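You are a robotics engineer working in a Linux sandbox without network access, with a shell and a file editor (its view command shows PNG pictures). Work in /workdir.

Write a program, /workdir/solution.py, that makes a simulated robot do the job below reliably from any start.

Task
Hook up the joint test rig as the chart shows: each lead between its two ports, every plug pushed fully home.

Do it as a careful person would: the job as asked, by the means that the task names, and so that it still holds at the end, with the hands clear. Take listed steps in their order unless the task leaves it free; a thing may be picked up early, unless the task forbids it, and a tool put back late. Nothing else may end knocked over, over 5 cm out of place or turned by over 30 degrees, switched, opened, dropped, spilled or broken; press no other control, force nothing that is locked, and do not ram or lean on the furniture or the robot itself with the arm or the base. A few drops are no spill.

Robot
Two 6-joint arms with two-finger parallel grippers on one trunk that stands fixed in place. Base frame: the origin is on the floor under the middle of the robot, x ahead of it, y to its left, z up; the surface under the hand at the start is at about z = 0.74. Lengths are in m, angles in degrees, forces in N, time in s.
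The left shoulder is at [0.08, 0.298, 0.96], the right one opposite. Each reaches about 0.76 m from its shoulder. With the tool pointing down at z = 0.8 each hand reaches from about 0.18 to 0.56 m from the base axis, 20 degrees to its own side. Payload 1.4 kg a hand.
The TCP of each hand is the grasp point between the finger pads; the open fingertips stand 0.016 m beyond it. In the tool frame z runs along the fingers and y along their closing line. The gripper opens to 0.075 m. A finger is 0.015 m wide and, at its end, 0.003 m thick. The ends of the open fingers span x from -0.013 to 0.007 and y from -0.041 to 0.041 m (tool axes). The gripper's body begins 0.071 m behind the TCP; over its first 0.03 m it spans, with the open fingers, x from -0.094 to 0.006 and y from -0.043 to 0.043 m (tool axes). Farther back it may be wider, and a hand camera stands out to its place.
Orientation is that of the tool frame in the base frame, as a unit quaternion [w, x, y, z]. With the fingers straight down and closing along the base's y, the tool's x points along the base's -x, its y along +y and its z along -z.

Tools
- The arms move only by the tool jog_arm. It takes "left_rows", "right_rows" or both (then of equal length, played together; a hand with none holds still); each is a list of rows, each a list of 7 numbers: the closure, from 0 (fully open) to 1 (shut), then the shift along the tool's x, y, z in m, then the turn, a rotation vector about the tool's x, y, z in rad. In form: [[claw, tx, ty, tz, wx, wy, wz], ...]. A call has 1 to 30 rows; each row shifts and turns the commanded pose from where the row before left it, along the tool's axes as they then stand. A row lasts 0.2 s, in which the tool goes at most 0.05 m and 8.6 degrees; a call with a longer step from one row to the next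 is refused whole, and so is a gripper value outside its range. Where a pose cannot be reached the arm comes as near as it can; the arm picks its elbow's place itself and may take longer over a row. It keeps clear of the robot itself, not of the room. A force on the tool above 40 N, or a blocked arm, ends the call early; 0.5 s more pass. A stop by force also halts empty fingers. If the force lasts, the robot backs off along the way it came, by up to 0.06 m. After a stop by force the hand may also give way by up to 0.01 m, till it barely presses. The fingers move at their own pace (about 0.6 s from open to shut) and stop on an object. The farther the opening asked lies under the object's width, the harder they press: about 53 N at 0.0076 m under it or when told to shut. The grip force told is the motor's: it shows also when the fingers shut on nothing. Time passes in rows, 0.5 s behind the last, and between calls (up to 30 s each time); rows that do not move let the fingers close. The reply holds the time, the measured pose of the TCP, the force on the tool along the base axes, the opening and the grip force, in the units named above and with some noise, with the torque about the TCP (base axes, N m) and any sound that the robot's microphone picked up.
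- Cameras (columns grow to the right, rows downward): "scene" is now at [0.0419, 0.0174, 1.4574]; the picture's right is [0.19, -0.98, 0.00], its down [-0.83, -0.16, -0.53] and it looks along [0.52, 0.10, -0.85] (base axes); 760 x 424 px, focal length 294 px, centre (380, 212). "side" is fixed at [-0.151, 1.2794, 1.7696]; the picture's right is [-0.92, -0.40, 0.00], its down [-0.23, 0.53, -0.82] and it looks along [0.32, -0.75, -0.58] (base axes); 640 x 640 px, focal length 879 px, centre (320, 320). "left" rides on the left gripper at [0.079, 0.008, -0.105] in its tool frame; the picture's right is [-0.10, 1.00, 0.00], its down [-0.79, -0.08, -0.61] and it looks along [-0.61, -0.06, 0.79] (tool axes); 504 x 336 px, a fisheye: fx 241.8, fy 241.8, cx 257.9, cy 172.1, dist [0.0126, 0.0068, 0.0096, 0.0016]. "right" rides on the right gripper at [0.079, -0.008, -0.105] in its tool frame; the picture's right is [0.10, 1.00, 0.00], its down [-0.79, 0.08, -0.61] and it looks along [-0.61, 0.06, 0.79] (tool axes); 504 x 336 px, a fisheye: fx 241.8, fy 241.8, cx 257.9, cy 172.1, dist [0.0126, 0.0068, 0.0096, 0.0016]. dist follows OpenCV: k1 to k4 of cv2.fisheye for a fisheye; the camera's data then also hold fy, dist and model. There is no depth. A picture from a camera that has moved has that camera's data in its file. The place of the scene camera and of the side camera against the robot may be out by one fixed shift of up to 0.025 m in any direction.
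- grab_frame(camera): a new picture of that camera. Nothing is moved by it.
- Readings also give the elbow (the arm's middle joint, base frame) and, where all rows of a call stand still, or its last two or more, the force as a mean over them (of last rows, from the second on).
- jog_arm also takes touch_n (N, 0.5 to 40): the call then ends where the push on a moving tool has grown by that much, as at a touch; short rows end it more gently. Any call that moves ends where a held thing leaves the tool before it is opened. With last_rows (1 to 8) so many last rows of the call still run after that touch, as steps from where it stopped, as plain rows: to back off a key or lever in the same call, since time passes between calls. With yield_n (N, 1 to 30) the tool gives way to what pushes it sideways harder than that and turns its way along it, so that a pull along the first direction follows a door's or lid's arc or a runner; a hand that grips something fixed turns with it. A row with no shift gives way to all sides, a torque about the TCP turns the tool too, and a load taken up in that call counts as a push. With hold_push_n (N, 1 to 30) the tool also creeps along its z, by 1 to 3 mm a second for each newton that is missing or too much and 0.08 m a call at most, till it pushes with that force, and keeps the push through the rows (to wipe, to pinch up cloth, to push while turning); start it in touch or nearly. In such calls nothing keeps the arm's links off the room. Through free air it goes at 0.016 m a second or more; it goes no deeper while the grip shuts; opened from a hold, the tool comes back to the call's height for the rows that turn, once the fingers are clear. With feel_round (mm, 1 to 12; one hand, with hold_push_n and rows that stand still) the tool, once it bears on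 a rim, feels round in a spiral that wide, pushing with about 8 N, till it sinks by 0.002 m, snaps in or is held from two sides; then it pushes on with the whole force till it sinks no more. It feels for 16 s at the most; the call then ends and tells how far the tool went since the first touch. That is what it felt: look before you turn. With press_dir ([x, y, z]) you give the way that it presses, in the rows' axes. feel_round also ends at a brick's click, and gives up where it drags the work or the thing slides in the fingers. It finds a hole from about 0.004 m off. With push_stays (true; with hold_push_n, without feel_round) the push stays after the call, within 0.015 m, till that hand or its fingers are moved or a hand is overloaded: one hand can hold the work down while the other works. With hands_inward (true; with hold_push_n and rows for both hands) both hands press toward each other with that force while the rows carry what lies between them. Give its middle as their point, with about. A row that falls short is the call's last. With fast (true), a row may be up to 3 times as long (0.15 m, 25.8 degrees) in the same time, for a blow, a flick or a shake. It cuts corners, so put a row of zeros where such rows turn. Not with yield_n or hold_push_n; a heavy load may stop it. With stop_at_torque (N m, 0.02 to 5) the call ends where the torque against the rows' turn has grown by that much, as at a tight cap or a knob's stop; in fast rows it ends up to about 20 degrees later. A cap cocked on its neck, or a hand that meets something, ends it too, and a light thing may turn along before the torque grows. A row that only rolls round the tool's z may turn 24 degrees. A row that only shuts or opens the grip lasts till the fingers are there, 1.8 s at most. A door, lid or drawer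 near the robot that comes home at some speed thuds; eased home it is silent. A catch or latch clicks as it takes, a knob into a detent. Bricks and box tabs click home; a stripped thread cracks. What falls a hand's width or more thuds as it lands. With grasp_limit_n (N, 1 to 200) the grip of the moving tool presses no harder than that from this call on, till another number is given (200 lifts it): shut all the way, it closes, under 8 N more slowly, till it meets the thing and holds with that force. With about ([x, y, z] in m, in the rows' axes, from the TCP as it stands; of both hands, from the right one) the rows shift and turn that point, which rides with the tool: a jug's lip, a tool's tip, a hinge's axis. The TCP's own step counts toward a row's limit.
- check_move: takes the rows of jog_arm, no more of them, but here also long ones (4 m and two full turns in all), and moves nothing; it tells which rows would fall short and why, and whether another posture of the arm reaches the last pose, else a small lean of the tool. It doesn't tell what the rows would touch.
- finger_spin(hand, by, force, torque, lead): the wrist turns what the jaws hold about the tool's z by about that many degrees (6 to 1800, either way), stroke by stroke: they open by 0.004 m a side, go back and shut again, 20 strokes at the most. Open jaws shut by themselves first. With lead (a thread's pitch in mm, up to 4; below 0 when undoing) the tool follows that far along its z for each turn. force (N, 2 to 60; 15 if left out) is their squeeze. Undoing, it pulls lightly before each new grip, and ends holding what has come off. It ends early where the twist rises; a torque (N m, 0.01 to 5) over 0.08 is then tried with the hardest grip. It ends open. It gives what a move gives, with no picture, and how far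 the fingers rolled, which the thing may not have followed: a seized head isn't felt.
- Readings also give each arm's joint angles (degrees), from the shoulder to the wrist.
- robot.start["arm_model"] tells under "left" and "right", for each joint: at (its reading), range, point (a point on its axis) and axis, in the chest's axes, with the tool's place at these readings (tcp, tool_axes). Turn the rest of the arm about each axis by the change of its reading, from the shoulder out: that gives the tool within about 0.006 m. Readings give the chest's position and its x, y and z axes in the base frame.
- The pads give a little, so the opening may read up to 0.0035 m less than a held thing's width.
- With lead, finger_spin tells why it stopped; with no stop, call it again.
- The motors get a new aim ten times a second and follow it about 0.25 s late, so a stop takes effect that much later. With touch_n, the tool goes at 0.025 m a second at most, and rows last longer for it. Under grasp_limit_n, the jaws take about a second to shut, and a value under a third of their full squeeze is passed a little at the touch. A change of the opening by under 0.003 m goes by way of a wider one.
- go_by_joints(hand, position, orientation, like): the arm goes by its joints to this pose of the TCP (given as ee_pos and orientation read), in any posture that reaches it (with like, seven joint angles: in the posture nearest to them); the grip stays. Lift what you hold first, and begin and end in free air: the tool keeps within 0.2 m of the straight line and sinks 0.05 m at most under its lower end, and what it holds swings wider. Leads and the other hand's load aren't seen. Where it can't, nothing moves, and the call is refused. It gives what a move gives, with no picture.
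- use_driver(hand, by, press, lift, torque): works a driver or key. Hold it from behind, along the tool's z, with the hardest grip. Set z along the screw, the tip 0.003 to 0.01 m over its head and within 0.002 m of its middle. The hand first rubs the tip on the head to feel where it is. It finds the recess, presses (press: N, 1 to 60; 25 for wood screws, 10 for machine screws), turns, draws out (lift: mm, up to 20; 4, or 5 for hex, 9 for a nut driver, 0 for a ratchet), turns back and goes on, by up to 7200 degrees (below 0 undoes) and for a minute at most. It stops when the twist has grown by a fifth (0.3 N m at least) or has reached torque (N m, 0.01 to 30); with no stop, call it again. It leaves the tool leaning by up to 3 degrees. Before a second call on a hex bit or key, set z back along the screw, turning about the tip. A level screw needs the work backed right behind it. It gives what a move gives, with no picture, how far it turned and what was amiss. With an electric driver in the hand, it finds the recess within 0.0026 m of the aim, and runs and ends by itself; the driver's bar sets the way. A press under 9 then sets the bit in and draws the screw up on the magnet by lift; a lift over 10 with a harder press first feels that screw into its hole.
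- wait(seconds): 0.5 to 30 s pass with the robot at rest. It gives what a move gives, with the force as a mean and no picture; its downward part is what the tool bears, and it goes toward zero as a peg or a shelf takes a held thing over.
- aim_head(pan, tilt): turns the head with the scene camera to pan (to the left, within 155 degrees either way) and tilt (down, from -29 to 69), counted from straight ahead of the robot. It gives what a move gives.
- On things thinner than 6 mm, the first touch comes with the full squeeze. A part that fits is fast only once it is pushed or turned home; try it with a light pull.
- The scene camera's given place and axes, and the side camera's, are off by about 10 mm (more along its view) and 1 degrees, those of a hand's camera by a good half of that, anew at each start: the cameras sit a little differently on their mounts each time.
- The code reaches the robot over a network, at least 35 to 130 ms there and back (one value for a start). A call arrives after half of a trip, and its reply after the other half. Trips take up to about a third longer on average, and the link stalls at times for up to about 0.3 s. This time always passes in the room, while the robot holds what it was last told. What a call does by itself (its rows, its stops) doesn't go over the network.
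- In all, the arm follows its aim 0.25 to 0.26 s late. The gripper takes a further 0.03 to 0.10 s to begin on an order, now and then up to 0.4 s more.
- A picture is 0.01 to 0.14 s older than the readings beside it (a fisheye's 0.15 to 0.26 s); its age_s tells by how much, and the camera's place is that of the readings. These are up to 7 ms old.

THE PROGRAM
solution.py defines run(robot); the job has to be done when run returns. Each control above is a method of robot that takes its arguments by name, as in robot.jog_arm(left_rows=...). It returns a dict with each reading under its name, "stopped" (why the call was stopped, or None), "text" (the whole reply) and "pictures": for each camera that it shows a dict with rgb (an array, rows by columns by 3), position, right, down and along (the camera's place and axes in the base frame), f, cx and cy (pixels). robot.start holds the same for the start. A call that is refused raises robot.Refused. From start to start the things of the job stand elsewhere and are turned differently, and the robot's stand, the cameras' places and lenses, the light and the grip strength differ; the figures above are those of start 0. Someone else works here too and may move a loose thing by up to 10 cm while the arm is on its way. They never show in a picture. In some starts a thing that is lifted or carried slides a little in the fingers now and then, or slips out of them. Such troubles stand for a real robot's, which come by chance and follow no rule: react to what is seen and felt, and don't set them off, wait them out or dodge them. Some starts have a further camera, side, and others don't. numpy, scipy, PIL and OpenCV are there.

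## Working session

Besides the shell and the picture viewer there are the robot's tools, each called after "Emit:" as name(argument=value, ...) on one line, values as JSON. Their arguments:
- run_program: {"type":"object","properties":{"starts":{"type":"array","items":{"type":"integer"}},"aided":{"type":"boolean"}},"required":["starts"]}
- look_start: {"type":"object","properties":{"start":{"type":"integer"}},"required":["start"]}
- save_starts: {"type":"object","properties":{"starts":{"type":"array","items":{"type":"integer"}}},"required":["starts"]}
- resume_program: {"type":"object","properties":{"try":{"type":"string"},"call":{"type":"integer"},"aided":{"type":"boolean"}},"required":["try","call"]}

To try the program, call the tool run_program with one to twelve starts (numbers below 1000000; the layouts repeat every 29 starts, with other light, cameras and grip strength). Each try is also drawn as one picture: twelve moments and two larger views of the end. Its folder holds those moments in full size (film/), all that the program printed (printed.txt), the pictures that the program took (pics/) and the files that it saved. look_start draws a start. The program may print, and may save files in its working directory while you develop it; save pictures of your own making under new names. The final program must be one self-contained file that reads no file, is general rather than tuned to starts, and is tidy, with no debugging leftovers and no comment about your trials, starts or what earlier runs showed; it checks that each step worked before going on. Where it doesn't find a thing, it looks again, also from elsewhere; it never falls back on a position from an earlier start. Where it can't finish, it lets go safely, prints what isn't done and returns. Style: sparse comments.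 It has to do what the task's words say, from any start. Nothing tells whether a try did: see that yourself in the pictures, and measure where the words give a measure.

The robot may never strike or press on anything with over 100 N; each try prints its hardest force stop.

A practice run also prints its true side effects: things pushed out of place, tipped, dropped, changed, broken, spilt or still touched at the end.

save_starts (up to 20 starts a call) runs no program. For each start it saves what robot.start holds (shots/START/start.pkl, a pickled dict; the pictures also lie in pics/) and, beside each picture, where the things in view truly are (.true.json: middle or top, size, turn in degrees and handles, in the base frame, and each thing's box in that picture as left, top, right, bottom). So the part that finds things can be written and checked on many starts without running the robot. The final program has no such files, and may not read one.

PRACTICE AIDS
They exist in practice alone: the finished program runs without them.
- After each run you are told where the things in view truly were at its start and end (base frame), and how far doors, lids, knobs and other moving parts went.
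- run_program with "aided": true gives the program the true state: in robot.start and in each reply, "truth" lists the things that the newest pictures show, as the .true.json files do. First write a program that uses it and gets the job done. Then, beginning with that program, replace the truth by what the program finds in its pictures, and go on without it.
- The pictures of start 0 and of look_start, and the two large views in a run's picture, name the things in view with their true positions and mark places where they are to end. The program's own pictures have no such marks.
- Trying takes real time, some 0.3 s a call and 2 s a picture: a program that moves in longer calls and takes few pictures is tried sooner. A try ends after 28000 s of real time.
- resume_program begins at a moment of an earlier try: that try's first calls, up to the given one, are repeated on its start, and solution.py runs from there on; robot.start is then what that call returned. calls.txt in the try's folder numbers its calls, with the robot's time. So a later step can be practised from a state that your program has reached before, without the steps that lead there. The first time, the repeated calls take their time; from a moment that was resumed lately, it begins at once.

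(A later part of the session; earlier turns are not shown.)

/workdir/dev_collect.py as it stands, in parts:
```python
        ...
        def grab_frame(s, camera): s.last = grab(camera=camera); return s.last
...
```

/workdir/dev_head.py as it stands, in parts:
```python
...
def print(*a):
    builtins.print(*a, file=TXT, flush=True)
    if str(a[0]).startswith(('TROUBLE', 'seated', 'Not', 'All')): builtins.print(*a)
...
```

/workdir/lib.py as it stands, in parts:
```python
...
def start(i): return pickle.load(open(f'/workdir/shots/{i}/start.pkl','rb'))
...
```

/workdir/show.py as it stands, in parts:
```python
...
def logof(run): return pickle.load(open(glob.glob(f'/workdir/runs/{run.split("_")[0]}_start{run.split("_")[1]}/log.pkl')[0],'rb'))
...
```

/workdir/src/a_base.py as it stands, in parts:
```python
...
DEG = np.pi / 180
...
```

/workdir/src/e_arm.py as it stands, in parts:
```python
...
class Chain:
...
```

Emit:
run_program(starts=[0,5,6,9,16], aided=true)

```text
start 0: the program ran to its end; ended at 422 s after 319 calls; force stops 0; side effects: rig orange lead a is still touched; picture: runs/014_start0/film.png
truly, at the start (base frame, m): orange lead middle [0.264, 0.119, 0.743]; orange plug middle [0.383, 0.179, 0.748], turned -81.0 degrees; orange plug middle [0.396, 0.1, 0.748], turned -81.0 degrees; green lead middle [0.306, -0.05, 0.745]; green plug middle [0.425, 0.021, 0.748], turned -74.0 degrees; green plug middle [0.431, -0.057, 0.749], turned -75.0 degrees; grey lead middle [0.263, 0.332, 0.743]; grey plug middle [0.378, 0.398, 0.748], turned -78.0 degrees; grey plug middle [0.395, 0.32, 0.748], turned -78.0 degrees; yellow lead middle [0.363, -0.112, 0.744]; yellow plug middle [0.492, -0.144, 0.748], turned -122.0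 degrees; yellow plug middle [0.451, -0.212, 0.748], turned -121.0 degrees; blue lead middle [0.37, 0.21, 0.746]; blue plug middle [0.499, 0.181, 0.748], turned -122.0 degrees; blue plug middle [0.457, 0.113, 0.748], turned -122.0 degrees; manifold middle [0.308, -0.348, 0.746], turned -80.0 degrees
truly, at the end (base frame, m): orange lead middle [0.373, 0.279, 0.754]; orange plug middle [0.523, 0.374, 0.775], turned -90.0 degrees; orange plug middle [0.41, 0.096, 0.748], turned -151.0 degrees; green lead middle [0.306, -0.05, 0.745]; green plug middle [0.425, 0.021, 0.748], turned -74.0 degrees; green plug middle [0.431, -0.057, 0.749], turned -75.0 degrees; grey lead middle [0.264, 0.332, 0.743]; grey plug middle [0.378, 0.398, 0.748], turned -78.0 degrees; grey plug middle [0.395, 0.321, 0.748], turned -77.0 degrees; yellow lead middle [0.363, -0.112, 0.744]; yellow plug middle [0.492, -0.144, 0.748], turned -122.0 degrees; yellow plug middle [0.451, -0.212, 0.748], turned -121.0 degrees; blue lead middle [0.365, 0.254, 0.749]; blue plug middle [0.488, 0.179, 0.748], turned -133.0 degrees; blue plug middle [0.41, 0.146, 0.748], turned -139.0 degrees; coupling middle [0.308, -0.468, 0.749], turned -70.0 degrees

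start 5: the program ran to its end; ended at 431 s after 321 calls; force stops 0; side effects: rig yellow lead b is still touched; picture: runs/014_start5/film.png
truly, at the start (base frame, m): orange lead middle [0.309, 0.165, 0.745]; orange plug middle [0.44, 0.166, 0.748], turned -107.0 degrees; orange plug middle [0.421, 0.094, 0.748], turned -106.0 degrees; green lead middle [0.271, -0.07, 0.744]; green plug middle [0.405, -0.106, 0.748], turned -121.0 degrees; green plug middle [0.352, -0.166, 0.748], turned -118.0 degrees; grey lead middle [0.256, 0.208, 0.744]; grey plug middle [0.34, 0.312, 0.748], turned -55.0 degrees; grey plug middle [0.372, 0.256, 0.749], turned -49.0 degrees; yellow lead middle [0.307, -0.245, 0.744]; yellow plug middle [0.436, -0.214, 0.748], turned -94.0 degrees; yellow plug middle [0.431, -0.293, 0.748], turned -94.0 degrees; blue lead middle [0.279, -0.031, 0.747]; blue plug middle [0.391, 0.04, 0.748], turned -75.0 degrees; blue plug middle [0.407, -0.027, 0.749], turned -70.0 degrees; manifold middle [0.258, -0.448, 0.746], turned -80.0 degrees
truly, at the end (base frame, m): orange lead middle [0.309, 0.165, 0.745]; orange plug middle [0.44, 0.166, 0.748], turned -107.0 degrees; orange plug middle [0.421, 0.094, 0.748], turned -106.0 degrees; green lead middle [0.271, -0.07, 0.744]; green plug middle [0.405, -0.106, 0.748], turned -121.0 degrees; green plug middle [0.352, -0.166, 0.748], turned -118.0 degrees; grey lead middle [0.256, 0.208, 0.744]; grey plug middle [0.34, 0.312, 0.748], turned -55.0 degrees; grey plug middle [0.372, 0.256, 0.749], turned -49.0 degrees; yellow lead middle [0.338, -0.187, 0.75]; yellow plug middle [0.435, -0.215, 0.748], turned -113.0 degrees; yellow plug middle [0.478, -0.171, 0.774], turned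 -90.0 degrees; blue lead middle [0.279, -0.031, 0.747]; blue plug middle [0.391, 0.04, 0.748], turned -75.0 degrees; blue plug middle [0.407, -0.027, 0.749], turned -70.0 degrees; keeper plate middle [0.473, -0.453, 0.744], turned -102.0 degrees

start 6: the program ran to its end; ended at 391 s after 314 calls; force stops 0; side effects: rig green lead a is still touched; picture: runs/014_start6/film.png
truly, at the start (base frame, m): orange lead middle [0.27, 0.127, 0.745]; orange plug middle [0.379, 0.179, 0.748], turned -85.0 degrees; orange plug middle [0.411, 0.111, 0.748], turned -87.0 degrees; green lead middle [0.362, -0.035, 0.744]; green plug middle [0.49, 0.002, 0.748], turned -92.0 degrees; green plug middle [0.488, -0.078, 0.748], turned -92.0 degrees; grey lead middle [0.301, 0.218, 0.745]; grey plug middle [0.424, 0.286, 0.748], turned -73.0 degrees; grey plug middle [0.425, 0.2, 0.748], turned -80.0 degrees; yellow lead middle [0.346, -0.337, 0.744]; yellow plug middle [0.448, -0.252, 0.748], turned -68.0 degrees; yellow plug middle [0.478, -0.326, 0.748], turned -68.0 degrees; blue lead middle [0.355, 0.106, 0.744]; blue plug middle [0.494, 0.104, 0.748], turned -103.0 degrees; blue plug middle [0.461, 0.049, 0.748], turned -98.0 degrees; manifold middle [0.308, -0.448, 0.746], turned -80.0 degrees
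truly, at the end (base frame, m): orange lead middle [0.27, 0.127, 0.745]; orange plug middle [0.379, 0.179, 0.748], turned -85.0 degrees; orange plug middle [0.411, 0.111, 0.748], turned -87.0 degrees; green lead middle [0.384, 0.009, 0.751]; green plug middle [0.523, 0.053, 0.775], turned -90.0 degrees; green plug middle [0.488, -0.079, 0.748], turned -108.0 degrees; grey lead middle [0.301, 0.218, 0.745]; grey plug middle [0.424, 0.286, 0.748], turned -73.0 degrees; grey plug middle [0.425, 0.2, 0.748], turned -80.0 degrees; yellow lead middle [0.346, -0.337, 0.744]; yellow plug middle [0.448, -0.252, 0.748], turned -68.0 degrees; yellow plug middle [0.478, -0.326, 0.748], turned -68.0 degrees; blue lead middle [0.355, 0.106, 0.744]; blue plug middle [0.494, 0.104, 0.748], turned -103.0 degrees; blue plug middle [0.461, 0.049, 0.748], turned -98.0 degrees; wiring chart middle [0.766, -0.007, 0.873], turned -88.0 degrees

start 9: the program crashed; ended at 25 s after 14 calls; force stops 1, the hardest at 40 N; side effects: none; picture: runs/014_start9/film.png
truly, at the start (base frame, m): orange lead middle [0.354, 0.222, 0.744]; orange plug middle [0.47, 0.283, 0.748], turned -81.0 degrees; orange plug middle [0.489, 0.205, 0.748], turned -80.0 degrees; green lead middle [0.359, 0.021, 0.744]; green plug middle [0.492, 0.019, 0.748], turned -108.0 degrees; green plug middle [0.466, -0.057, 0.748], turned -108.0 degrees; grey lead middle [0.242, 0.255, 0.743]; grey plug middle [0.352, 0.326, 0.748], turned -76.0 degrees; grey plug middle [0.377, 0.237, 0.749], turned -82.0 degrees; yellow lead middle [0.278, -0.052, 0.744]; yellow plug middle [0.41, -0.016, 0.749], turned -88.0 degrees; yellow plug middle [0.399, -0.091, 0.748], turned -89.0 degrees;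 blue lead middle [0.335, 0.174, 0.748]; blue plug middle [0.469, 0.145, 0.749], turned -117.0 degrees; blue plug middle [0.42, 0.078, 0.748], turned -119.0 degrees; manifold middle [0.308, -0.348, 0.746], turned -80.0 degrees
truly, at the end (base frame, m): orange lead middle [0.354, 0.222, 0.744]; orange plug middle [0.47, 0.283, 0.748], turned -81.0 degrees; orange plug middle [0.489, 0.205, 0.748], turned -80.0 degrees; green lead middle [0.359, 0.021, 0.744]; green plug middle [0.492, 0.019, 0.748], turned -108.0 degrees; green plug middle [0.466, -0.057, 0.748], turned -108.0 degrees; grey lead middle [0.242, 0.255, 0.743]; grey plug middle [0.352, 0.326, 0.748], turned -76.0 degrees; grey plug middle [0.377, 0.237, 0.749], turned -82.0 degrees; yellow lead middle [0.278, -0.052, 0.744]; yellow plug middle [0.41, -0.016, 0.749], turned -88.0 degrees; yellow plug middle [0.399, -0.091, 0.748], turned -89.0 degrees; blue lead middle [0.335, 0.174, 0.748]; blue plug middle [0.469, 0.145, 0.749], turned -117.0 degrees; blue plug middle [0.42, 0.078, 0.748], turned -119.0 degrees; coupling middle [0.308, -0.468, 0.749], turned -70.0 degrees
Traceback (most recent call last):
  File "solution.py", line 1117, in run
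    START = which_start(robot); _run2(robot)
                                ~~~~~^^^^^^^
  File "solution.py", line 1051, in run
    try: _run(CUR['rec'])
         ~~~~^^^^^^^^^^^^
  File "solution.py", line 1012, in run
    Job(robot).work()
    ~~~~~~~~~~~~~~~^^
  File "solution.py", line 1106, in work
    held = self.fetch(arm, colour, plug)
  File "solution.py", line 890, in fetch
    arm.move(levelled(plug) @ GRIP, speed=0.04)
    ~~~~~~~~^^^^^^^^^^^^^^^^^^^^^^^^^^^^^^^^^^^
  File "solution.py", line 780, in move
    self.play(commands + [commands[-1]] * 2 + [self.aim])
    ~~~~~~~~~^^^^^^^^^^^^^^^^^^^^^^^^^^^^^^^^^^^^^^^^^^^^
  File "solution.py", line 741, in play
    raise Trouble(self.reply['stopped'])
<run_path>.Trouble: stopped in row 5 (left hand): the force on the tool passed its limit at 40 N (the readings are from after the stop); the commanded pose is now the measured one

start 16: the program crashed; ended at 32 s after 20 calls; force stops 0; side effects: none; picture: runs/014_start16/film.png
truly, at the start (base frame, m): orange lead middle [0.321, 0.241, 0.745]; orange plug middle [0.449, 0.195, 0.749], turned -124.0 degrees; orange plug middle [0.407, 0.149, 0.748], turned -119.0 degrees; green lead middle [0.292, -0.05, 0.744]; green plug middle [0.389, 0.04, 0.749], turned -64.0 degrees; green plug middle [0.423, -0.032, 0.748], turned -64.0 degrees; grey lead middle [0.345, 0.277, 0.745]; grey plug middle [0.458, 0.342, 0.748], turned -77.0 degrees; grey plug middle [0.474, 0.28, 0.748], turned -73.0 degrees; yellow lead middle [0.379, -0.279, 0.744]; yellow plug middle [0.496, -0.217, 0.748], turned -80.0 degrees; yellow plug middle [0.51, -0.296, 0.748], turned -80.0 degrees; blue lead middle [0.371, 0.045, 0.744]; blue plug middle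 [0.492, 0.054, 0.748], turned -91.0 degrees; blue plug middle [0.491, -0.026, 0.748], turned -92.0 degrees; manifold middle [0.308, -0.398, 0.746], turned -80.0 degrees
truly, at the end (base frame, m): orange lead middle [0.321, 0.241, 0.745]; orange plug middle [0.449, 0.195, 0.749], turned -124.0 degrees; orange plug middle [0.407, 0.149, 0.748], turned -119.0 degrees; green lead middle [0.291, -0.05, 0.744]; green plug middle [0.388, 0.041, 0.749], turned -66.0 degrees; green plug middle [0.422, -0.033, 0.748], turned -65.0 degrees; grey lead middle [0.345, 0.277, 0.745]; grey plug middle [0.458, 0.342, 0.748], turned -77.0 degrees; grey plug middle [0.474, 0.28, 0.748], turned -73.0 degrees; yellow lead middle [0.379, -0.279, 0.744]; yellow plug middle [0.496, -0.217, 0.748], turned -80.0 degrees; yellow plug middle [0.51, -0.296, 0.748], turned -80.0 degrees; blue lead middle [0.374, 0.043, 0.744]; blue plug middle [0.492, 0.054, 0.748], turned -91.0 degrees; blue plug middle [0.497, -0.029, 0.748], turned -93.0 degrees; wiring chart middle [0.764, 0.061, 0.873], turned -87.0 degrees
Traceback (most recent call last):
  File "solution.py", line 1117, in run
    START = which_start(robot); _run2(robot)
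                                ~~~~~^^^^^^^
  File "solution.py", line 1051, in run
    try: _run(CUR['rec'])
         ~~~~^^^^^^^^^^^^
  File "solution.py", line 1012, in run
    Job(robot).work()
    ~~~~~~~~~~~~~~~^^
  File "solution.py", line 1107, in work
    self.carry(arm, held, port)
    ~~~~~~~~~~^^^^^^^^^^^^^^^^^
  File "solution.py", line 917, in carry
    arm.move(*[p @ inverse(held) for p in (raised(plug, 25 * MM), lifted, above, front)], speed=0.08)
    ~~~~~~~~^^^^^^^^^^^^^^^^^^^^^^^^^^^^^^^^^^^^^^^^^^^^^^^^^^^^^^^^^^^^^^^^^^^^^^^^^^^^^^^^^^^^^^^^^
  File "solution.py", line 780, in move
    self.play(commands + [commands[-1]] * 2 + [self.aim])
    ~~~~~~~~~^^^^^^^^^^^^^^^^^^^^^^^^^^^^^^^^^^^^^^^^^^^^
  File "solution.py", line 741, in play
    raise Trouble(self.reply['stopped'])
<run_path>.Trouble: stopped in row 12 (right hand): the held thing left the tool; the commanded pose is now the measured one
```

```bash
cd /workdir; for s in 0 5 6; do grep -E "PECK|way" runs/014_start$s/log.txt | sed 's/  */ /g' | cut -c1-230; done; cat runs/014_start9/log.txt runs/014_start16/log.txt
```

```text
way [ 1. -0.24 0. ]
PECK MOTOR aim [ 1.77 -0.57] land [-9.22 3.04 -0.38] push [-7.96 2.89 0.22] shake [-6.9 2.48 1.22] seen [-9.37 6.6 0.48] trace [[-4.7, -3.0, 0.5, 1.5, 1.5, 2.3], [1.5, -1.5, 0.2, 0.1, -1.0, 0.1]]
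PECK MOTOR aim [ 0.94 -0.31] land [-9.69 0.9 -0.74] push [-5.75 -0.61 -0.41] shake [-5.75 -0.61 -0.41] seen [-7.04 -0.35 -0.66] trace [[-0.3, 0.9, 0.1, -0.0, 0.2, -0.1], [0.8, 0.9, -0.7, -0.2, -0.4, -0.4]]
PECK MOTOR aim [-1.29 0.67] land [-8.89 -1.36 -0.25] push [-4.97 -0.94 0.04] shake [-4.97 -0.94 0.04] seen [-6.54 -0.3 -0.66] trace [[-1.1, 0.6, 0.8, 0.9, -0.6, -0.2], [0.8, 0.8, -0.3, -0.8, 0.7, -1.6]]
PECK MOTOR aim [-1.99 1.28] land [-9.58 -2.36 0.35] push [-8.47 -3.05 0.62] shake [-4.8 -1.1 1.2] seen [-7.1 -0.3 -0.41] trace [[0.5, 1.3, -0.5, 0.1, 0.4, -0.9], [0.2, 0.2, 0.1, 0.4, -0.4, -0.5]]
PECK MOTOR aim [1.9 0.33] land [-9.75 1.41 -0.76] push [-8.38 0.85 -0.57] shake [-7.43 0.59 0.53] seen [-9.99 1.88 -0.93] trace [[-1.9, -0.1, 1.9, 1.3, 0.1, 0.5], [0.1, 0.5, 0.1, -1.0, 0.6, -0.6]]
PECK MOTOR aim [-2.19 -0.54] land [-10.65 -2.48 -1.24] push [-9.13 -3.18 -1.25] shake [-8.34 -3.2 -0.56] seen [-9.99 -2.9 -1.37] trace [[-0.5, 1.5, 0.5, -0.3, -0.0, -0.6], [1.4, -0.1, 0.1, -1.3, -0.2, 0.0]]
PECK MOTOR aim [ 0.36 -1.45] land [-8.85 0.13 -1.43] push [-5.7 -0.66 -0.43] shake [-5.7 -0.66 -0.43] seen [-6.97 -0.19 -0.49] trace [[-0.7, 1.7, 1.1, 0.0, -0.3, 0.4], [1.3, -0.4, -0.8, -0.4, -0.3, -0.2]]
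PECK MOTOR aim [-1.37 0.41] land [-10.93 -1.06 -0.82] push [-6.18 -0.79 -0.17] shake [-6.18 -0.79 -0.17] seen [-7.71 -0.3 -0.47] trace [[-0.2, 1.2, 1.1, 0.2, -0.6, 0.2], [0.3, 0.3, -0.2, -0.2, -1.0, -0.4]]
PECK MOTOR aim [-0.78 0.54] land [-9.49 -0.15 0.85] push [-4.95 -1.34 0.23] shake [-4.95 -1.34 0.23] seen [-6.68 -0.37 -0.61] trace [[-1.0, 1.5, 2.2, -0.5, 0.7, 0.1], [-1.0, 1.0, -0.3, -0.0, -0.4, -0.5]]
PECK MOTOR aim [-0.09 1.17] land [-9.81 -0.62 0.33] push [-5.9 -0.91 -0.12] shake [-5.9 -0.91 -0.12] seen [-7.3 -0.32 -0.49] trace [[-0.2, 1.3, 0.8, 0.8, -0.5, 0.0], [0.3, -0.3, -0.8, -0.8, 0.3, 0.3]]
PECK MOTOR aim [-0.43 2.21] land [-9.75 0.02 1.73] push [-8.25 -0.71 2.27] shake [-7.49 -0.64 3.06] seen [-9.78 -0.07 1.73] trace [[0.8, 2.1, -0.6, -0.4, 0.9, 0.2], [-1.3, 1.0, 0.5, -1.6, 0.9, -0.1]]
PECK MOTOR aim [ 1.8 -0.22] land [-9.94 2.27 -1.64] push [-5.72 -0.25 -0.28] shake [-5.72 -0.25 -0.28] seen [-6.68 -0.26 -0.59] trace [[-0.1, 1.5, 0.2, 0.8, 0.3, -0.3], [0.2, 0.2, -0.1, -0.6, -0.3, -0.1]]
PECK MOTOR aim [-0.4 -2.52] land [-9.21 -0.84 -2.5 ] push [-7.57 -1.18 -1.42] shake [-1.94 -0.29 0.64] seen [-4.12 -0.04 -0.51] trace [[-0.8, 0.5, 1.3, 1.3, 0.7, -0.1], [-0.4, 0.2, -0.8, -0.4, -0.4, 1.1]]
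PECK MOTOR aim [-0.32 1.89] land [-9.88 -0.59 0.12] push [-6.4 -0.71 -0.39] shake [-6.4 -0.71 -0.39] seen [-7.67 -0.22 -0.36] trace [[0.9, 0.8, 0.3, 1.1, -0.0, -0.9], [0.3, -0.7, -1.3, 0.4, 0.3, -0.4]]
PECK MOTOR aim [ 1.02 -0.2 ] land [-9.76 -0.07 -0.33] push [-6.31 -0.58 -0.38] shake [-6.31 -0.58 -0.38] seen [-7.32 -0.16 -0.39] trace [[-0.5, 1.7, 1.7, 0.2, 0.1, -0.5], [-0.9, -0.8, 0.7, 0.0, -0.8, 0.4]]
PECK MOTOR aim [1.39 1.24] land [-9.72 1.23 -0.23] push [-5.97 -0.75 0.07] shake [-5.97 -0.75 0.07] seen [-7.41 -0.08 -0.34] trace [[0.6, 1.4, 0.1, 0.4, -0.1, 0.3], [-0.6, 0.4, -1.1, 0.0, 0.1, -0.0]]
PECK MOTOR aim [ 0.34 -2.02] land [-8.29 -0.17 -1.46] push [-5.06 -0.79 -0.39] shake [-5.06 -0.79 -0.39] seen [-6.53 -0.15 -0.41] trace [[0.0, 1.8, 1.4, 0.5, 0.0, 0.4], [0.3, -0.6, -0.0, -2.6, 0.1, 0.7]]
PECK MOTOR aim [ 1.77 -1.01] land [-9.11 0.94 -1.25] push [-5.9 -0.65 -0.11] shake [-5.9 -0.65 -0.11] seen [-7.17 -0.05 -0.35] trace [[0.4, 2.1, 0.4, 0.7, 0.3, -0.2], [-0.4, -0.4, -0.5, -0.3, -0.6, -0.1]]
PECK MOTOR aim [-0.51 -0.09] land [-9.41 -1.06 -0.91] push [-5.06 -0.65 -0.22] shake [-5.06 -0.65 -0.22] seen [-6.23 -0.13 -0.38] trace [[1.5, 1.6, 0.6, -0.5, 0.6, -0.9], [-1.2, -0.4, 0.9, -0.5, 0.1, -0.8]]
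PECK MOTOR aim [1.63 0.67] land [-10.35 1.41 0.21] push [-5.81 -0.43 -0.01] shake [-5.81 -0.43 -0.01] seen [-7. -0.04 -0.29] trace [[2.4, 0.4, 0.5, 0.8, -0.8, -0.6], [-0.2, -0.5, -0.3, -1.2, -0.2, -0.1]]
PECK MOTOR aim [ 1.25 -1.66] land [-10.52 1.41 -2.84] push [-5.48 -0.53 -0.72] shake [-5.48 -0.53 -0.72] seen [-6.87 -0.13 -0.35] trace [[0.1, 1.2, 1.5, 1.3, -0.4, 0.4], [-0.3, -1.5, 0.0, -0.9, 0.1, 0.0]]
PECK MOTOR aim [-0.13 2. ] land [-10.81 -0.34 0.79] push [-6.47 -0.31 -0.09] shake [-6.47 -0.31 -0.09] seen [-7.36 -0.15 -0.3 ] trace [[1.0, 2.2, -0.4, 0.3, -0.2, -0.3], [-0.4, -0.2, -1.0, -0.5, -0.0, -0.7]]
PECK MOTOR aim [-2.38 -0.14] land [-10.02 -2.32 -1.33] push [-8.93 -2.95 -1.6 ] shake [-8.02 -2.59 -0.41] seen [-10.06 -2.53 -1.54] trace [[2.2, 1.2, 0.2, -0.2, -0.9, -0.1], [0.5, -0.4, -0.8, -0.7, 0.3, -0.9]]
PECK MOTOR aim [ 0.04 -1.86] land [-9.68 -0.26 -2.33] push [-6.09 -0.87 -1.63] shake [-6.09 -0.87 -1.63] seen [-6.18 -0.2 -0.46] trace [[2.0, 0.4, 0.7, 0.4, 0.3, -0.2], [-0.6, -0.9, -0.4, 0.3, -0.5, -0.3]]
way [ 1. -0.07 0. ]
PECK STOP aim [ 1.77 -0.57] land [-9.92 0.51 -0.21] push [-5.49 -0.86 0.67] shake [-5.49 -0.86 0.67] seen [-6.93 -0.27 -0.08] trace [[0.5, 1.0, -1.0, -1.1, 0.3, -0.6], [-0.8, 1.5, 0.1, -1.9, 0.2, 0.3]]
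PECK STOP aim [ 0.94 -0.31] land [-9.15 0.22 0.02] push [-3.89 -0.53 0.9 ] shake [-3.89 -0.53 0.9 ] seen [-5.29 -0.18 -0.05] trace [[-0.3, 1.0, 1.5, 0.2, -1.2, 0.3], [0.8, -0.3, 0.4, 0.8, -1.2, 0.5]]
PECK STOP aim [-1.29 0.67] land [-10.66 -1.64 -1.09] push [-9.15 -2.77 -0.87] shake [-8.34 -2.72 0.13] seen [-10.6 -2. -1.86] trace [[0.2, -0.2, 0.4, -0.5, 0.8, 0.1], [-0.5, 0.6, 0.5, -0.7, -0.2, 0.3]]
PECK STOP aim [-1.99 1.28] land [-10.87 -2.11 0.97] push [-9.19 -3.98 0.54] shake [-8.45 -3.64 1.26] seen [-10.68 -3.12 -0.42] trace [[0.1, 1.0, -0.2, 1.1, 1.2, -0.2], [0.4, -1.1, 0.5, -0.2, -0.4, 0.0]]
PECK STOP aim [1.9 0.33] land [-10.59 1.63 -0.64] push [-8.97 0.77 -0.26] shake [-8.36 0.5 -1.33] seen [-10.47 1.79 -3.05] trace [[-0.9, -0.0, 0.8, 0.1, 0.2, -0.3], [1.1, -0.0, -0.6, -1.0, 1.1, -1.5]]
PECK STOP aim [-2.19 -0.54] land [-9.89 -0.96 -0.71] push [-6.33 -0.94 0.65] shake [-6.33 -0.94 0.65] seen [-7.56 -0.27 0.01] trace [[0.1, -0.3, -0.9, -1.2, 0.5, 1.3], [-1.1, -0.4, 0.4, 0.2, 0.4, -0.2]]
PECK STOP aim [ 0.36 -1.45] land [-10.41 -0.12 -2.15] push [-8.37 -1.03 -1.08] shake [-3.12 -0.5 1.05] seen [-4.71 -0.15 -0.44] trace [[-0.5, 0.7, 1.2, -0.2, 0.4, -1.7], [-0.3, -0.8, -0.4, 0.1, -0.3, 0.0]]
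PECK STOP aim [-1.37 0.41] land [-10.22 -1.17 -0.45] push [-6.75 -0.98 0.45] shake [-6.75 -0.98 0.45] seen [-7.92 -0.28 -0.31] trace [[-1.0, 0.4, -0.4, 0.1, 0.8, 1.1], [0.0, 0.1, -1.1, -1.5, 0.5, 1.0]]
PECK STOP aim [-0.78 0.54] land [-10.73 -1.67 0.09] push [-6.69 -0.79 0.07] shake [-6.69 -0.79 0.07] seen [-7.9 -0.26 -0.44] trace [[-1.5, 0.7, 1.3, 1.3, -1.0, 0.1], [-1.3, -0.1, -0.8, 0.2, -0.7, 1.0]]
PECK STOP aim [-0.09 1.17] land [-10.38 -0.01 -0.32] push [-6.89 0.1 0.26] shake [-6.89 0.1 0.26] seen [-7.65 -0.26 -0.36] trace [[0.4, 0.2, 0.8, 0.1, -0.8, -0.3], [-2.3, -0.7, -0.3, -1.2, 0.5, 0.9]]
PECK STOP aim [-0.43 2.21] land [-9.57 -0.34 0.08] push [-7.12 -0.58 0.56] shake [-7.12 -0.58 0.56] seen [-8.24 -0.27 -0.32] trace [[-0.3, 0.9, 2.1, 1.2, 0.6, 0.9], [-1.7, -0.1, -0.1, -1.4, 0.3, -0.9]]
PECK STOP aim [ 1.8 -0.22] land [-9.52 0.62 -0.2 ] push [-6.07 -0.36 0.28] shake [-6.07 -0.36 0.28] seen [-7.4 -0.26 -0.43] trace [[1.9, -0.7, 0.2, 0.4, 1.0, -1.2], [-0.8, -1.7, -0.2, -0.6, 0.8, -1.3]]
PECK STOP aim [-0.4 -2.52] land [-10.3 -0.75 -2.56] push [-8.32 -1.62 -1.07] shake [-2.38 -1.2 0.48] seen [-4.4 -0.14 -0.82] trace [[-0.2, 0.6, 0.1, 1.4, 1.6, -1.5], [-1.1, -0.5, -0.2, -0.6, -0.0, -1.4]]
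PECK STOP aim [-0.32 1.89] land [-11.4 -1.51 -0.02] push [-7.63 -1.43 -0.23] shake [-4.1 -0.73 0.58] seen [-4.74 -0.12 -0.68] trace [[0.2, 0.6, 1.4, 1.2, 1.5, -1.0], [-1.9, -1.6, 0.3, -1.3, -0.2, -0.9]]
PECK STOP aim [ 1.02 -0.2 ] land [-9.23 0.73 -0.61] push [-5.69 -0.01 0.27] shake [-5.69 -0.01 0.27] seen [-7.12 -0.24 -0.79] trace [[1.1, 1.3, 0.2, 0.8, -0.2, -0.5], [-1.8, -0.3, -1.8, 0.6, -0.2, 0.0]]
PECK STOP aim [1.39 1.24] land [-9.62 0.7 -0.36] push [-6.22 0.01 0.33] shake [-6.22 0.01 0.33] seen [-7.57 -0.22 -0.68] trace [[1.3, 1.0, 0.3, 1.1, -0.2, -0.7], [-2.3, -1.5, -0.7, -0.2, 0.8, 0.4]]
PECK STOP aim [ 0.34 -2.02] land [-9.22 -0.13 -2.27] push [-5.41 -0.99 -0.29] shake [-5.41 -0.99 -0.29] seen [-7.07 -0.31 -1.03] trace [[0.4, 0.6, -0.2, 1.1, 0.9, -1.7], [-2.3, -1.3, 0.6, 0.0, -1.7, -0.9]]
PECK STOP aim [ 1.77 -1.01] land [-9.52 0.77 -1.65] push [-6.03 -0.14 -0.48] shake [-6.03 -0.14 -0.48] seen [-7.12 -0.19 -0.99] trace [[0.9, 1.0, -0.5, 0.0, 0.6, 0.4], [-2.5, -1.5, -2.5, 1.4, -0.6, 1.6]]
PECK STOP aim [-0.51 -0.09] land [-9.96 -0.05 -1.29] push [-6.65 -0.75 -0.36] shake [-6.65 -0.75 -0.36] seen [-7.79 -0.27 -0.87] trace [[1.8, -0.3, 0.2, -0.2, 0.5, 0.7], [-3.8, -3.2, -0.7, 0.7, 2.2, -0.1]]
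PECK STOP aim [1.63 0.67] land [-10.49 1.19 0. ] push [-6.06 0.16 -0.32] shake [-6.06 0.16 -0.32] seen [-7.06 -0.11 -0.91] trace [[1.8, 1.3, 1.4, 0.2, 0.3, -1.0], [-3.3, -3.6, -2.0, 1.4, 1.4, 1.3]]
PECK STOP aim [ 1.25 -1.66] land [-9.28 0.25 -1.77] push [-6.2 -0.59 -0.55] shake [-6.2 -0.59 -0.55] seen [-7.47 -0.19 -1.01] trace [[-0.6, 0.2, 0.5, 0.8, 1.1, 0.2], [-3.0, -2.1, -0.6, 0.7, 0.6, -0.4]]
PECK STOP aim [-0.13 2. ] land [-10.62 -1.25 1.57] push [-9.22 -2.06 1.83] shake [-2.85 -0.5 0.43] seen [-4.61 -0.15 -0.91] trace [[1.2, 1.0, 1.7, 2.8, -0.4, -0.2], [-3.5, -2.6, -0.7, 0.3, -0.1, 0.9]]
PECK STOP aim [-2.38 -0.14] land [-10.45 -3.56 -1.73] push [-8.84 -4.45 -1.73] shake [-8.25 -4.15 -5.65] seen [-10.7 -3.74 -7.24] trace [[1.1, 1.0, 2.2, 1.5, 1.8, 0.2], [-3.4, -3.6, -0.3, 1.0, -0.4, 1.7]]
PECK STOP aim [ 0.04 -1.86] land [-10.5 0.06 -2.93] push [-8.73 -0.88 -2.09] shake [-2.15 -0.23 -0.3 ] seen [-3.77 -0.12 -1.25] trace [[1.0, 1.9, 0.8, 1.1, -0.5, -0.9], [-3.3, -1.4, -1.7, 1.3, -0.5, 0.9]]
way [1. 0. 0.]
PECK X2 aim [ 1.77 -0.57] land [-7.53 0.53 -0.11] push [-3.43 0.13 -0.72] shake [-3.43 0.13 -0.72] seen [-4.98 -0.52 -1.1 ] trace [[0.5, -0.2, -1.5, 0.6, 1.0, 1.6], [2.1, 1.1, 0.2, -1.2, -2.5, -1.3]]
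PECK X2 aim [ 0.94 -0.31] land [-8.48 1.09 -0.18] push [-4.88 0.87 -1.99] shake [-4.88 0.87 -1.99] seen [-6. -0.23 -1.05] trace [[-0.1, -1.2, 0.1, 2.1, 0.3, -0.0], [0.8, 1.3, 0.3, -1.5, 0.3, -0.1]]
PECK X2 aim [-1.29 0.67] land [-7.87 -1.58 0.95] push [-6.22 -0.41 1.05] shake [-6.22 -0.41 1.05] seen [-7.81 -1.2 1.43] trace [[-0.8, 0.1, -0.6, 1.3, -0.1, 0.8], [2.7, -0.8, 1.3, -0.6, 0.2, -1.5]]
PECK X2 aim [-1.99 1.28] land [-8.77 -2.28 0.48] push [-7.07 -1.15 0.88] shake [-7.07 -1.15 0.88] seen [-7.85 -2.24 1.41] trace [[-0.6, -0.2, -0.1, 0.5, 1.3, -1.9], [2.0, 1.7, 0.7, -1.4, -2.0, 1.0]]
PECK X2 aim [1.9 0.33] land [-8.16 1.83 0.4 ] push [-6.58 3.06 0.64] shake [-6.58 3.06 0.64] seen [-7.85 1.5 1.37] trace [[1.0, -0.5, -1.2, -1.2, 0.4, -0.0], [1.4, 1.6, 1.0, -0.6, -0.0, -0.4]]
PECK X2 aim [-2.19 -0.54] land [-8.71 -2.75 -0.29] push [-4.53 0.32 -1.6 ] shake [-4.53 0.32 -1.6 ] seen [-5.95 -0.3 -1.1 ] trace [[-1.6, 0.1, 0.4, -0.5, -0.7, 0.9], [2.6, 0.9, 0.3, -0.7, -0.1, -0.5]]
PECK X2 aim [ 0.36 -1.45] land [-8.35 0.2 -1.49] push [-4.2 0.91 -1.62] shake [-4.2 0.91 -1.62] seen [-4.74 -0.47 -1.13] trace [[-2.0, 0.6, -1.1, 0.8, 0.6, 0.2], [1.9, 0.3, 0.6, -0.9, 0.1, 0.3]]
PECK X2 aim [-1.37 0.41] land [-8.73 -0.21 0.38] push [-5.45 0.6 -1.26] shake [-5.45 0.6 -1.26] seen [-6.21 -0.05 -1.07] trace [[0.4, -2.5, -1.4, -0.1, 0.2, 1.1], [0.2, 2.9, -0.2, -0.0, -0.4, -0.3]]
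PECK X2 aim [-0.78 0.54] land [-8.09 -1.49 0.74] push [-6.71 -0.58 0.39] shake [-6.71 -0.58 0.39] seen [-7.81 -0.91 0.91] trace [[0.5, -1.7, -0.3, 0.6, 1.3, -1.9], [-0.7, 3.7, 0.2, -1.2, -1.2, 0.7]]
PECK X2 aim [-0.09 1.17] land [-8.6 0.31 -0.28] push [-6.36 1.97 -0.03] shake [-6.36 1.97 -0.03] seen [-7.38 0.77 0.22] trace [[-3.6, 0.8, -0.0, 0.2, -0.1, 0.3], [2.3, 0.2, 0.4, -0.2, 0.3, 0.7]]
PECK X2 aim [-0.43 2.21] land [-8.44 -1.75 2.58] push [-6.93 -0.47 2.37] shake [-6.93 -0.47 2.37] seen [-7.81 -1.56 2.77] trace [[-3.4, 0.2, -0.5, 1.1, 0.3, 0.7], [2.8, 0.8, 0.6, -0.7, -0.4, -0.4]]
PECK X2 aim [ 1.8 -0.22] land [-8.33 2.12 0.6 ] push [-6.44 2.86 -0.43] shake [-6.44 2.86 -0.43] seen [-7.79 1.81 -0.25] trace [[-3.1, -0.7, 0.4, 1.1, -0.7, 0.3], [2.2, 1.5, 0.2, -0.4, -0.8, 0.6]]
PECK X2 aim [-0.4 -2.52] land [-8.4 -0.83 -2.16] push [-3.81 0.63 -2.02] shake [-3.81 0.63 -2.02] seen [-5.21 -0.48 -1.2 ] trace [[0.7, -1.1, -2.4, -0.2, -0.6, 0.9], [-0.9, 3.3, 1.0, -0.1, 0.3, 0.2]]
PECK X2 aim [-0.32 1.89] land [-8.32 -0.35 1.76] push [-6.54 0.62 2.12] shake [-6.54 0.62 2.12] seen [-7.8 -0.03 2.38] trace [[-3.2, 0.1, -0.8, -0.7, 0.6, 1.1], [2.6, 0.6, 0.7, -0.2, -0.3, -1.2]]
PECK X2 aim [ 1.02 -0.2 ] land [-8.19 0.77 0.1 ] push [-5.95 1.97 0.28] shake [-5.95 1.97 0.28] seen [-7.37 0.72 0.21] trace [[-4.0, -0.1, -1.3, -0.4, 1.4, 1.4], [3.0, 0.4, 0.8, -1.0, 0.4, -0.6]]
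PECK X2 aim [1.39 1.24] land [-8.57 1.97 1.24] push [-6.39 2.86 1.41] shake [-6.39 2.86 1.41] seen [-7.83 1.93 1.8 ] trace [[-4.5, 0.4, -0.9, -0.9, 0.7, 0.4], [3.1, -0.3, 1.1, -0.3, 0.1, 0.3]]
PECK X2 aim [ 0.34 -2.02] land [-6.63 -0.28 -1.35] push [-3.68 0.23 -0.85] shake [-3.68 0.23 -0.85] seen [-4.83 -0.78 -1.26] trace [[-3.0, -2.1, 1.9, 0.5, 1.9, -1.4], [4.0, 1.2, -2.2, -1.8, -0.5, 0.2]]
PECK X2 aim [ 1.77 -1.01] land [-8.44 0.57 -0.42] push [-4.42 0.37 -1.46] shake [-4.42 0.37 -1.46] seen [-5.97 -0.26 -1.19] trace [[-4.2, -1.0, -0.9, -0.3, 0.2, 1.1], [3.5, 0.3, 1.0, -0.7, -0.8, -0.4]]
PECK X2 aim [-0.51 -0.09] land [-8.79 0.22 -0.15] push [-3.76 0.26 -1.27] shake [-3.76 0.26 -1.27] seen [-4.81 -0.51 -1.19] trace [[-4.6, -0.4, -0.9, -0.2, -0.8, 1.1], [3.3, 0.4, 0.4, 1.1, -0.3, -0.1]]
PECK X2 aim [1.63 0.67] land [-8.44 0.93 1.02] push [-6.52 2. 1.33] shake [-6.52 2. 1.33] seen [-7.81 0.94 1.61] trace [[-4.9, -1.6, -0.1, 0.1, -0.1, 0.4], [2.2, 1.5, 0.8, -1.1, -0.4, 0.1]]
PECK X2 aim [ 1.25 -1.66] land [-7.84 1.79 -1.36] push [-6.11 2.57 -1.66] shake [-6.11 2.57 -1.66] seen [-7.74 1.31 -1.06] trace [[-3.6, -3.4, -0.4, 2.1, -1.7, 0.3], [2.0, 2.0, -0.3, -2.1, 1.2, 0.6]]
PECK X2 aim [-0.13 2. ] land [-8.37 -1.54 2.47] push [-6.7 -0.24 2.32] shake [-6.7 -0.24 2.32] seen [-7.82 -1.29 2.23] trace [[-5.2, -3.5, 0.9, 2.3, -0.4, 0.7], [3.0, 1.2, -0.5, -1.6, 0.3, -1.0]]
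PECK X2 aim [-2.38 -0.14] land [-8.06 -2.24 -0.86] push [-4.3 -0.4 -1.11] shake [-4.3 -0.4 -1.11] seen [-5.24 -0.53 -1.18] trace [[-5.6, -0.7, -0.5, -0.6, -1.6, 0.5], [2.8, 0.9, 0.2, 0.3, -0.8, -0.5]]
PECK X2 aim [ 0.04 -1.86] land [-7.83 0.09 -1.18] push [-4.66 0.18 -1.3 ] shake [-4.66 0.18 -1.3 ] seen [-5.82 -0.35 -1.27] trace [[-6.7, -2.0, 0.2, 2.2, -1.2, -0.3], [3.3, 0.3, -1.0, -0.8, 1.6, 0.6]]
  0 c5 t5 survey s0.00 loose 
  1 c11 t20 sight s0.89 score 0.88 share 0.75 tool [2.0 4.7 56.1 -0.3 2.9 -2.4]
  2 c13 t23 sight s0.86 score 0.82 share 0.81 tool [-2.5 -0.5 18.8 0.3 3.7 -0.7]
  0 c5 t5 survey s0.00 loose 
  1 c11 t20 sight s0.82 score 0.91 share 0.92 tool [2.7 -4.9 57.3 1.1 2.2 -2.6]
  2 c13 t23 sight s0.79 score 0.82 share 0.91 tool [3.3 -1.7 23.1 0.4 2.1 -0.3]
  3 c15 t25 sight s0.72 score 0.80 share 0.91 tool [3.6 1.1 4.3 2.6 2.1 -0.9]
  4 c17 t27 sight s0.69 score 0.78 share 0.83 tool [-1.0 -2.1 -0.0 2.1 2.5 -0.3]
  5 c19 t29 shut s0.70 share 0.52 held [0.3 0.9 0.3 -0.2 -2.5 0.9] plug [-39.5 -86.3 9.9 -0.2 -2.6 -3.1]
```

```bash
cd /workdir && python show.py 014_9 "[1,2]" 014_16 "[3,4,5]" 1.15; cat runs/014_start9/calls.txt | tail -5 | cut -c1-400; ls runs/014_start9/film; python - <<'EOF'
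from show import *
L=logof('014_9')
for e in L[1:]: print(e['q']/DEG, e['aim']/DEG, e['force'], e['state'][4:]/DEG)
c=Chain(start(9),'left'); print(c.limits/DEG)
EOF
```

```text
10 20.1 s jog_arm
11 20.2 s grab_frame
12 22.6 s jog_arm
13 22.7 s grab_frame
14 25.1 s jog_arm
00_0s.png
01_0s.png
02_5s.png
03_5s.png
04_7s.png
05_7s.png
06_17s.png
07_17s.png
08_23s.png
09_23s.png
10_25s.png
11_25s.png
[ -4.34  -3.05 154.59  -8.61  94.96   9.05] [ -4.61  -3.75 154.79  -9.01  94.36   8.6 ] [0.0, 0.2, -0.2] [ 0.14 -0.03  0.09  2.94  0.01 -2.36]
[ -2.38   7.81 157.47 -21.85  97.02  12.59] [ -2.57   7.27 157.67 -22.29  97.14  12.67] [-0.2, 0.9, 0.2] [ 0.13 -0.06  0.3   2.61  0.01 -2.27]
[[-148.  173.]
 [ -88.  118.]
 [   2.  175.]
 [ -88.   88.]
 [   2.  178.]
 [-118.  118.]]
```

View /workdir/runs/014_start9/film.png

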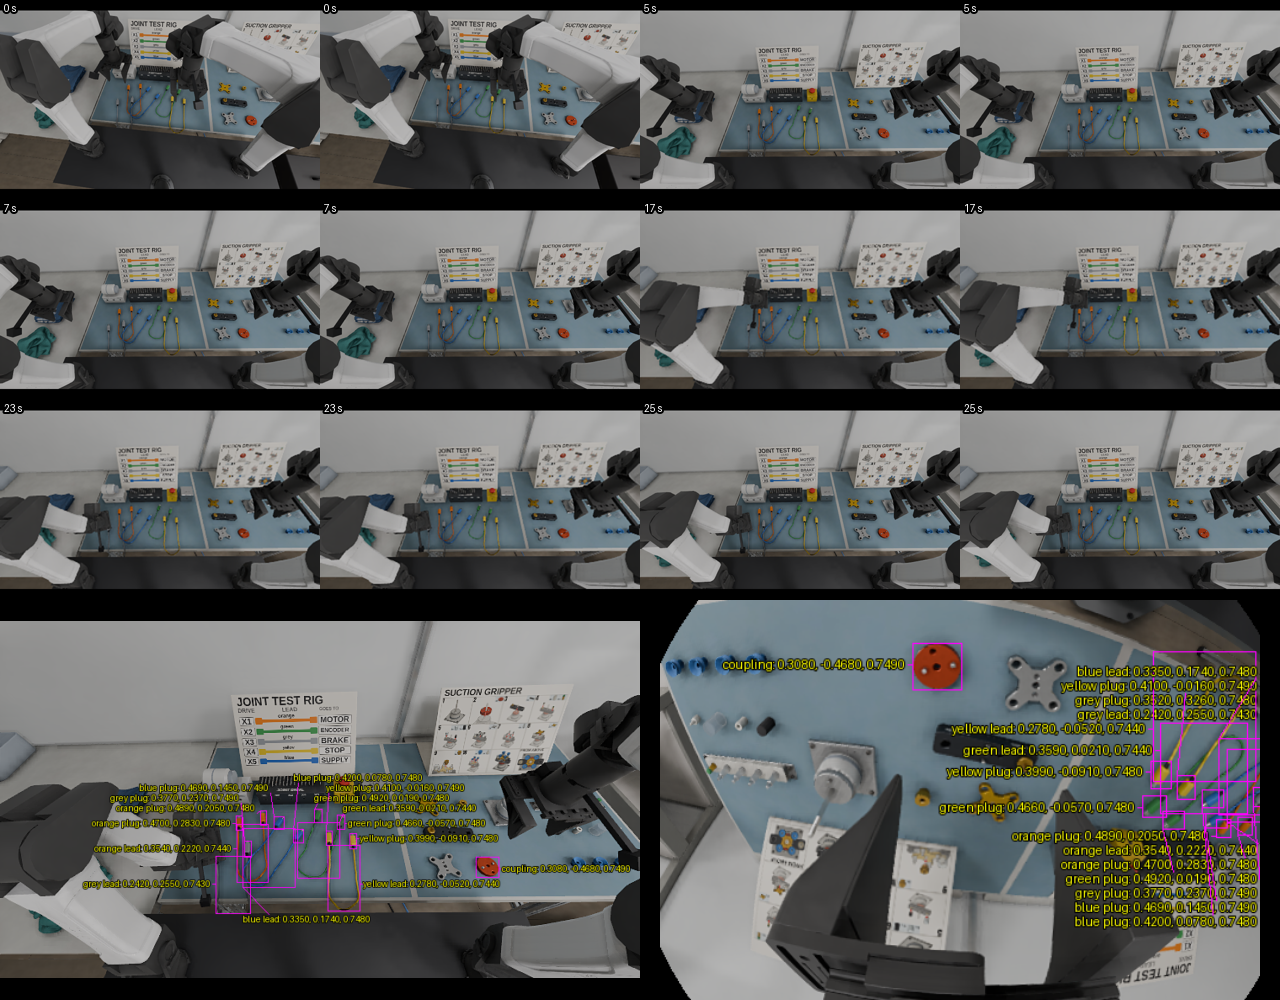

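View /workdir/v/a.png

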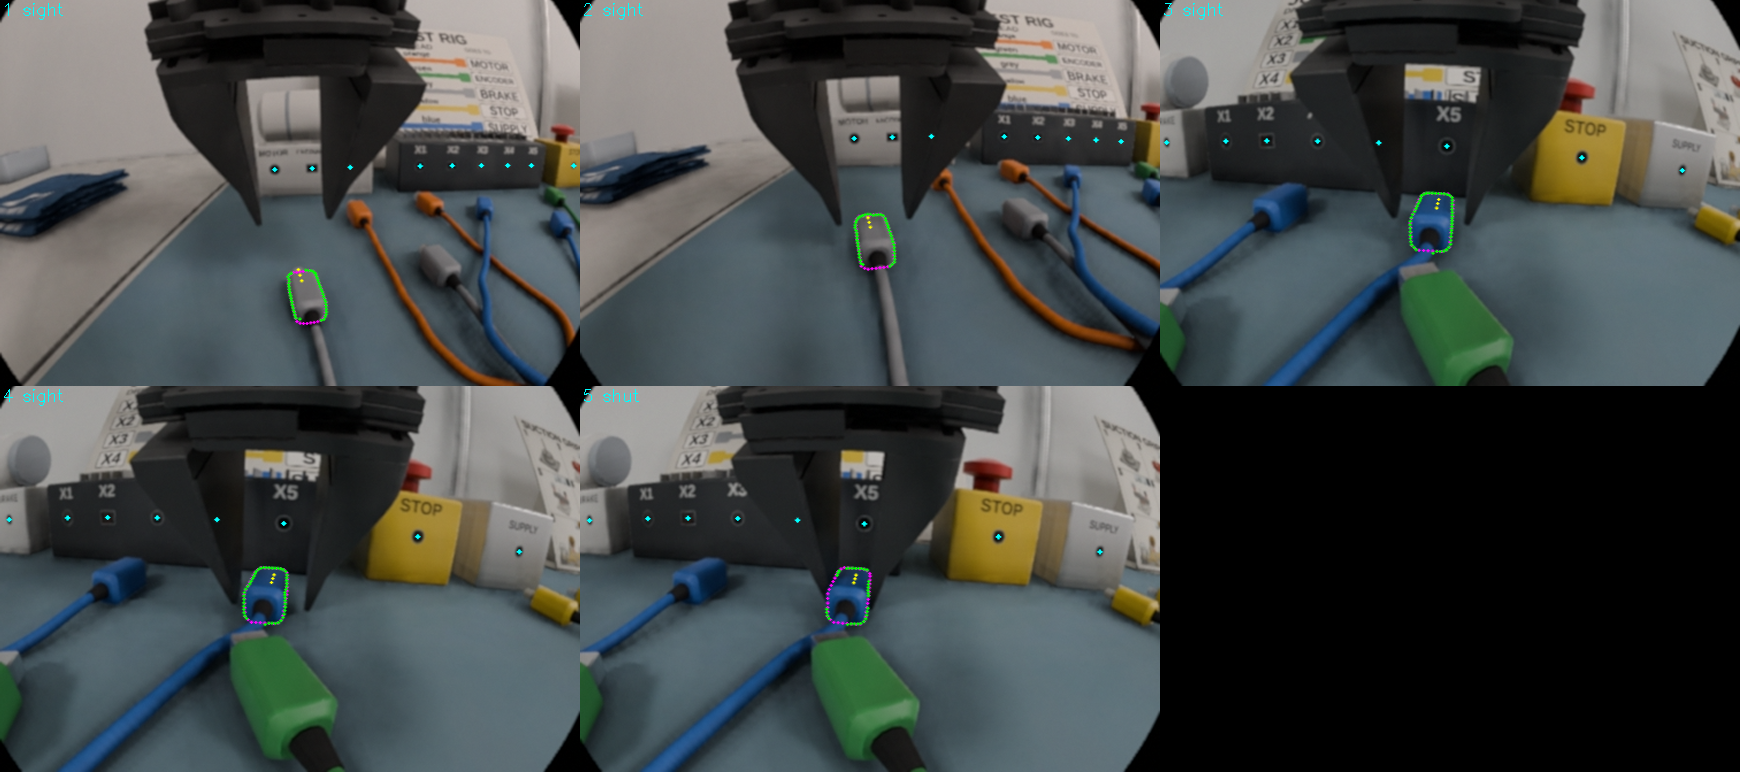

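```bash
cd /workdir && cat > solution.py <<'EOF'
import numpy as np
def run(robot):
    for k in range(9):
        rows=[[0.57,0.003*0.574,0,0.003*0.819,0,0,0]]*1+[[0.57,0,0,0,0,0,0]]*2
        print(robot.check_move(left_rows=rows)['text'][:300].replace('\n',' | '))
        r=robot.jog_arm(left_rows=rows)
        print(r['left_ee_pos'], r['left_joint angles'], r['left_ft_force'], r['left_torque'], r['left_elbow'], r['stopped'])
        if r['stopped']: break
    robot.aim_head(pan=60, tilt=69)
    robot.grab_frame(camera='scene')
    try: robot.grab_frame(camera='side')
    except Exception as e: print(e)
EOF
```

```text
(no output)
```

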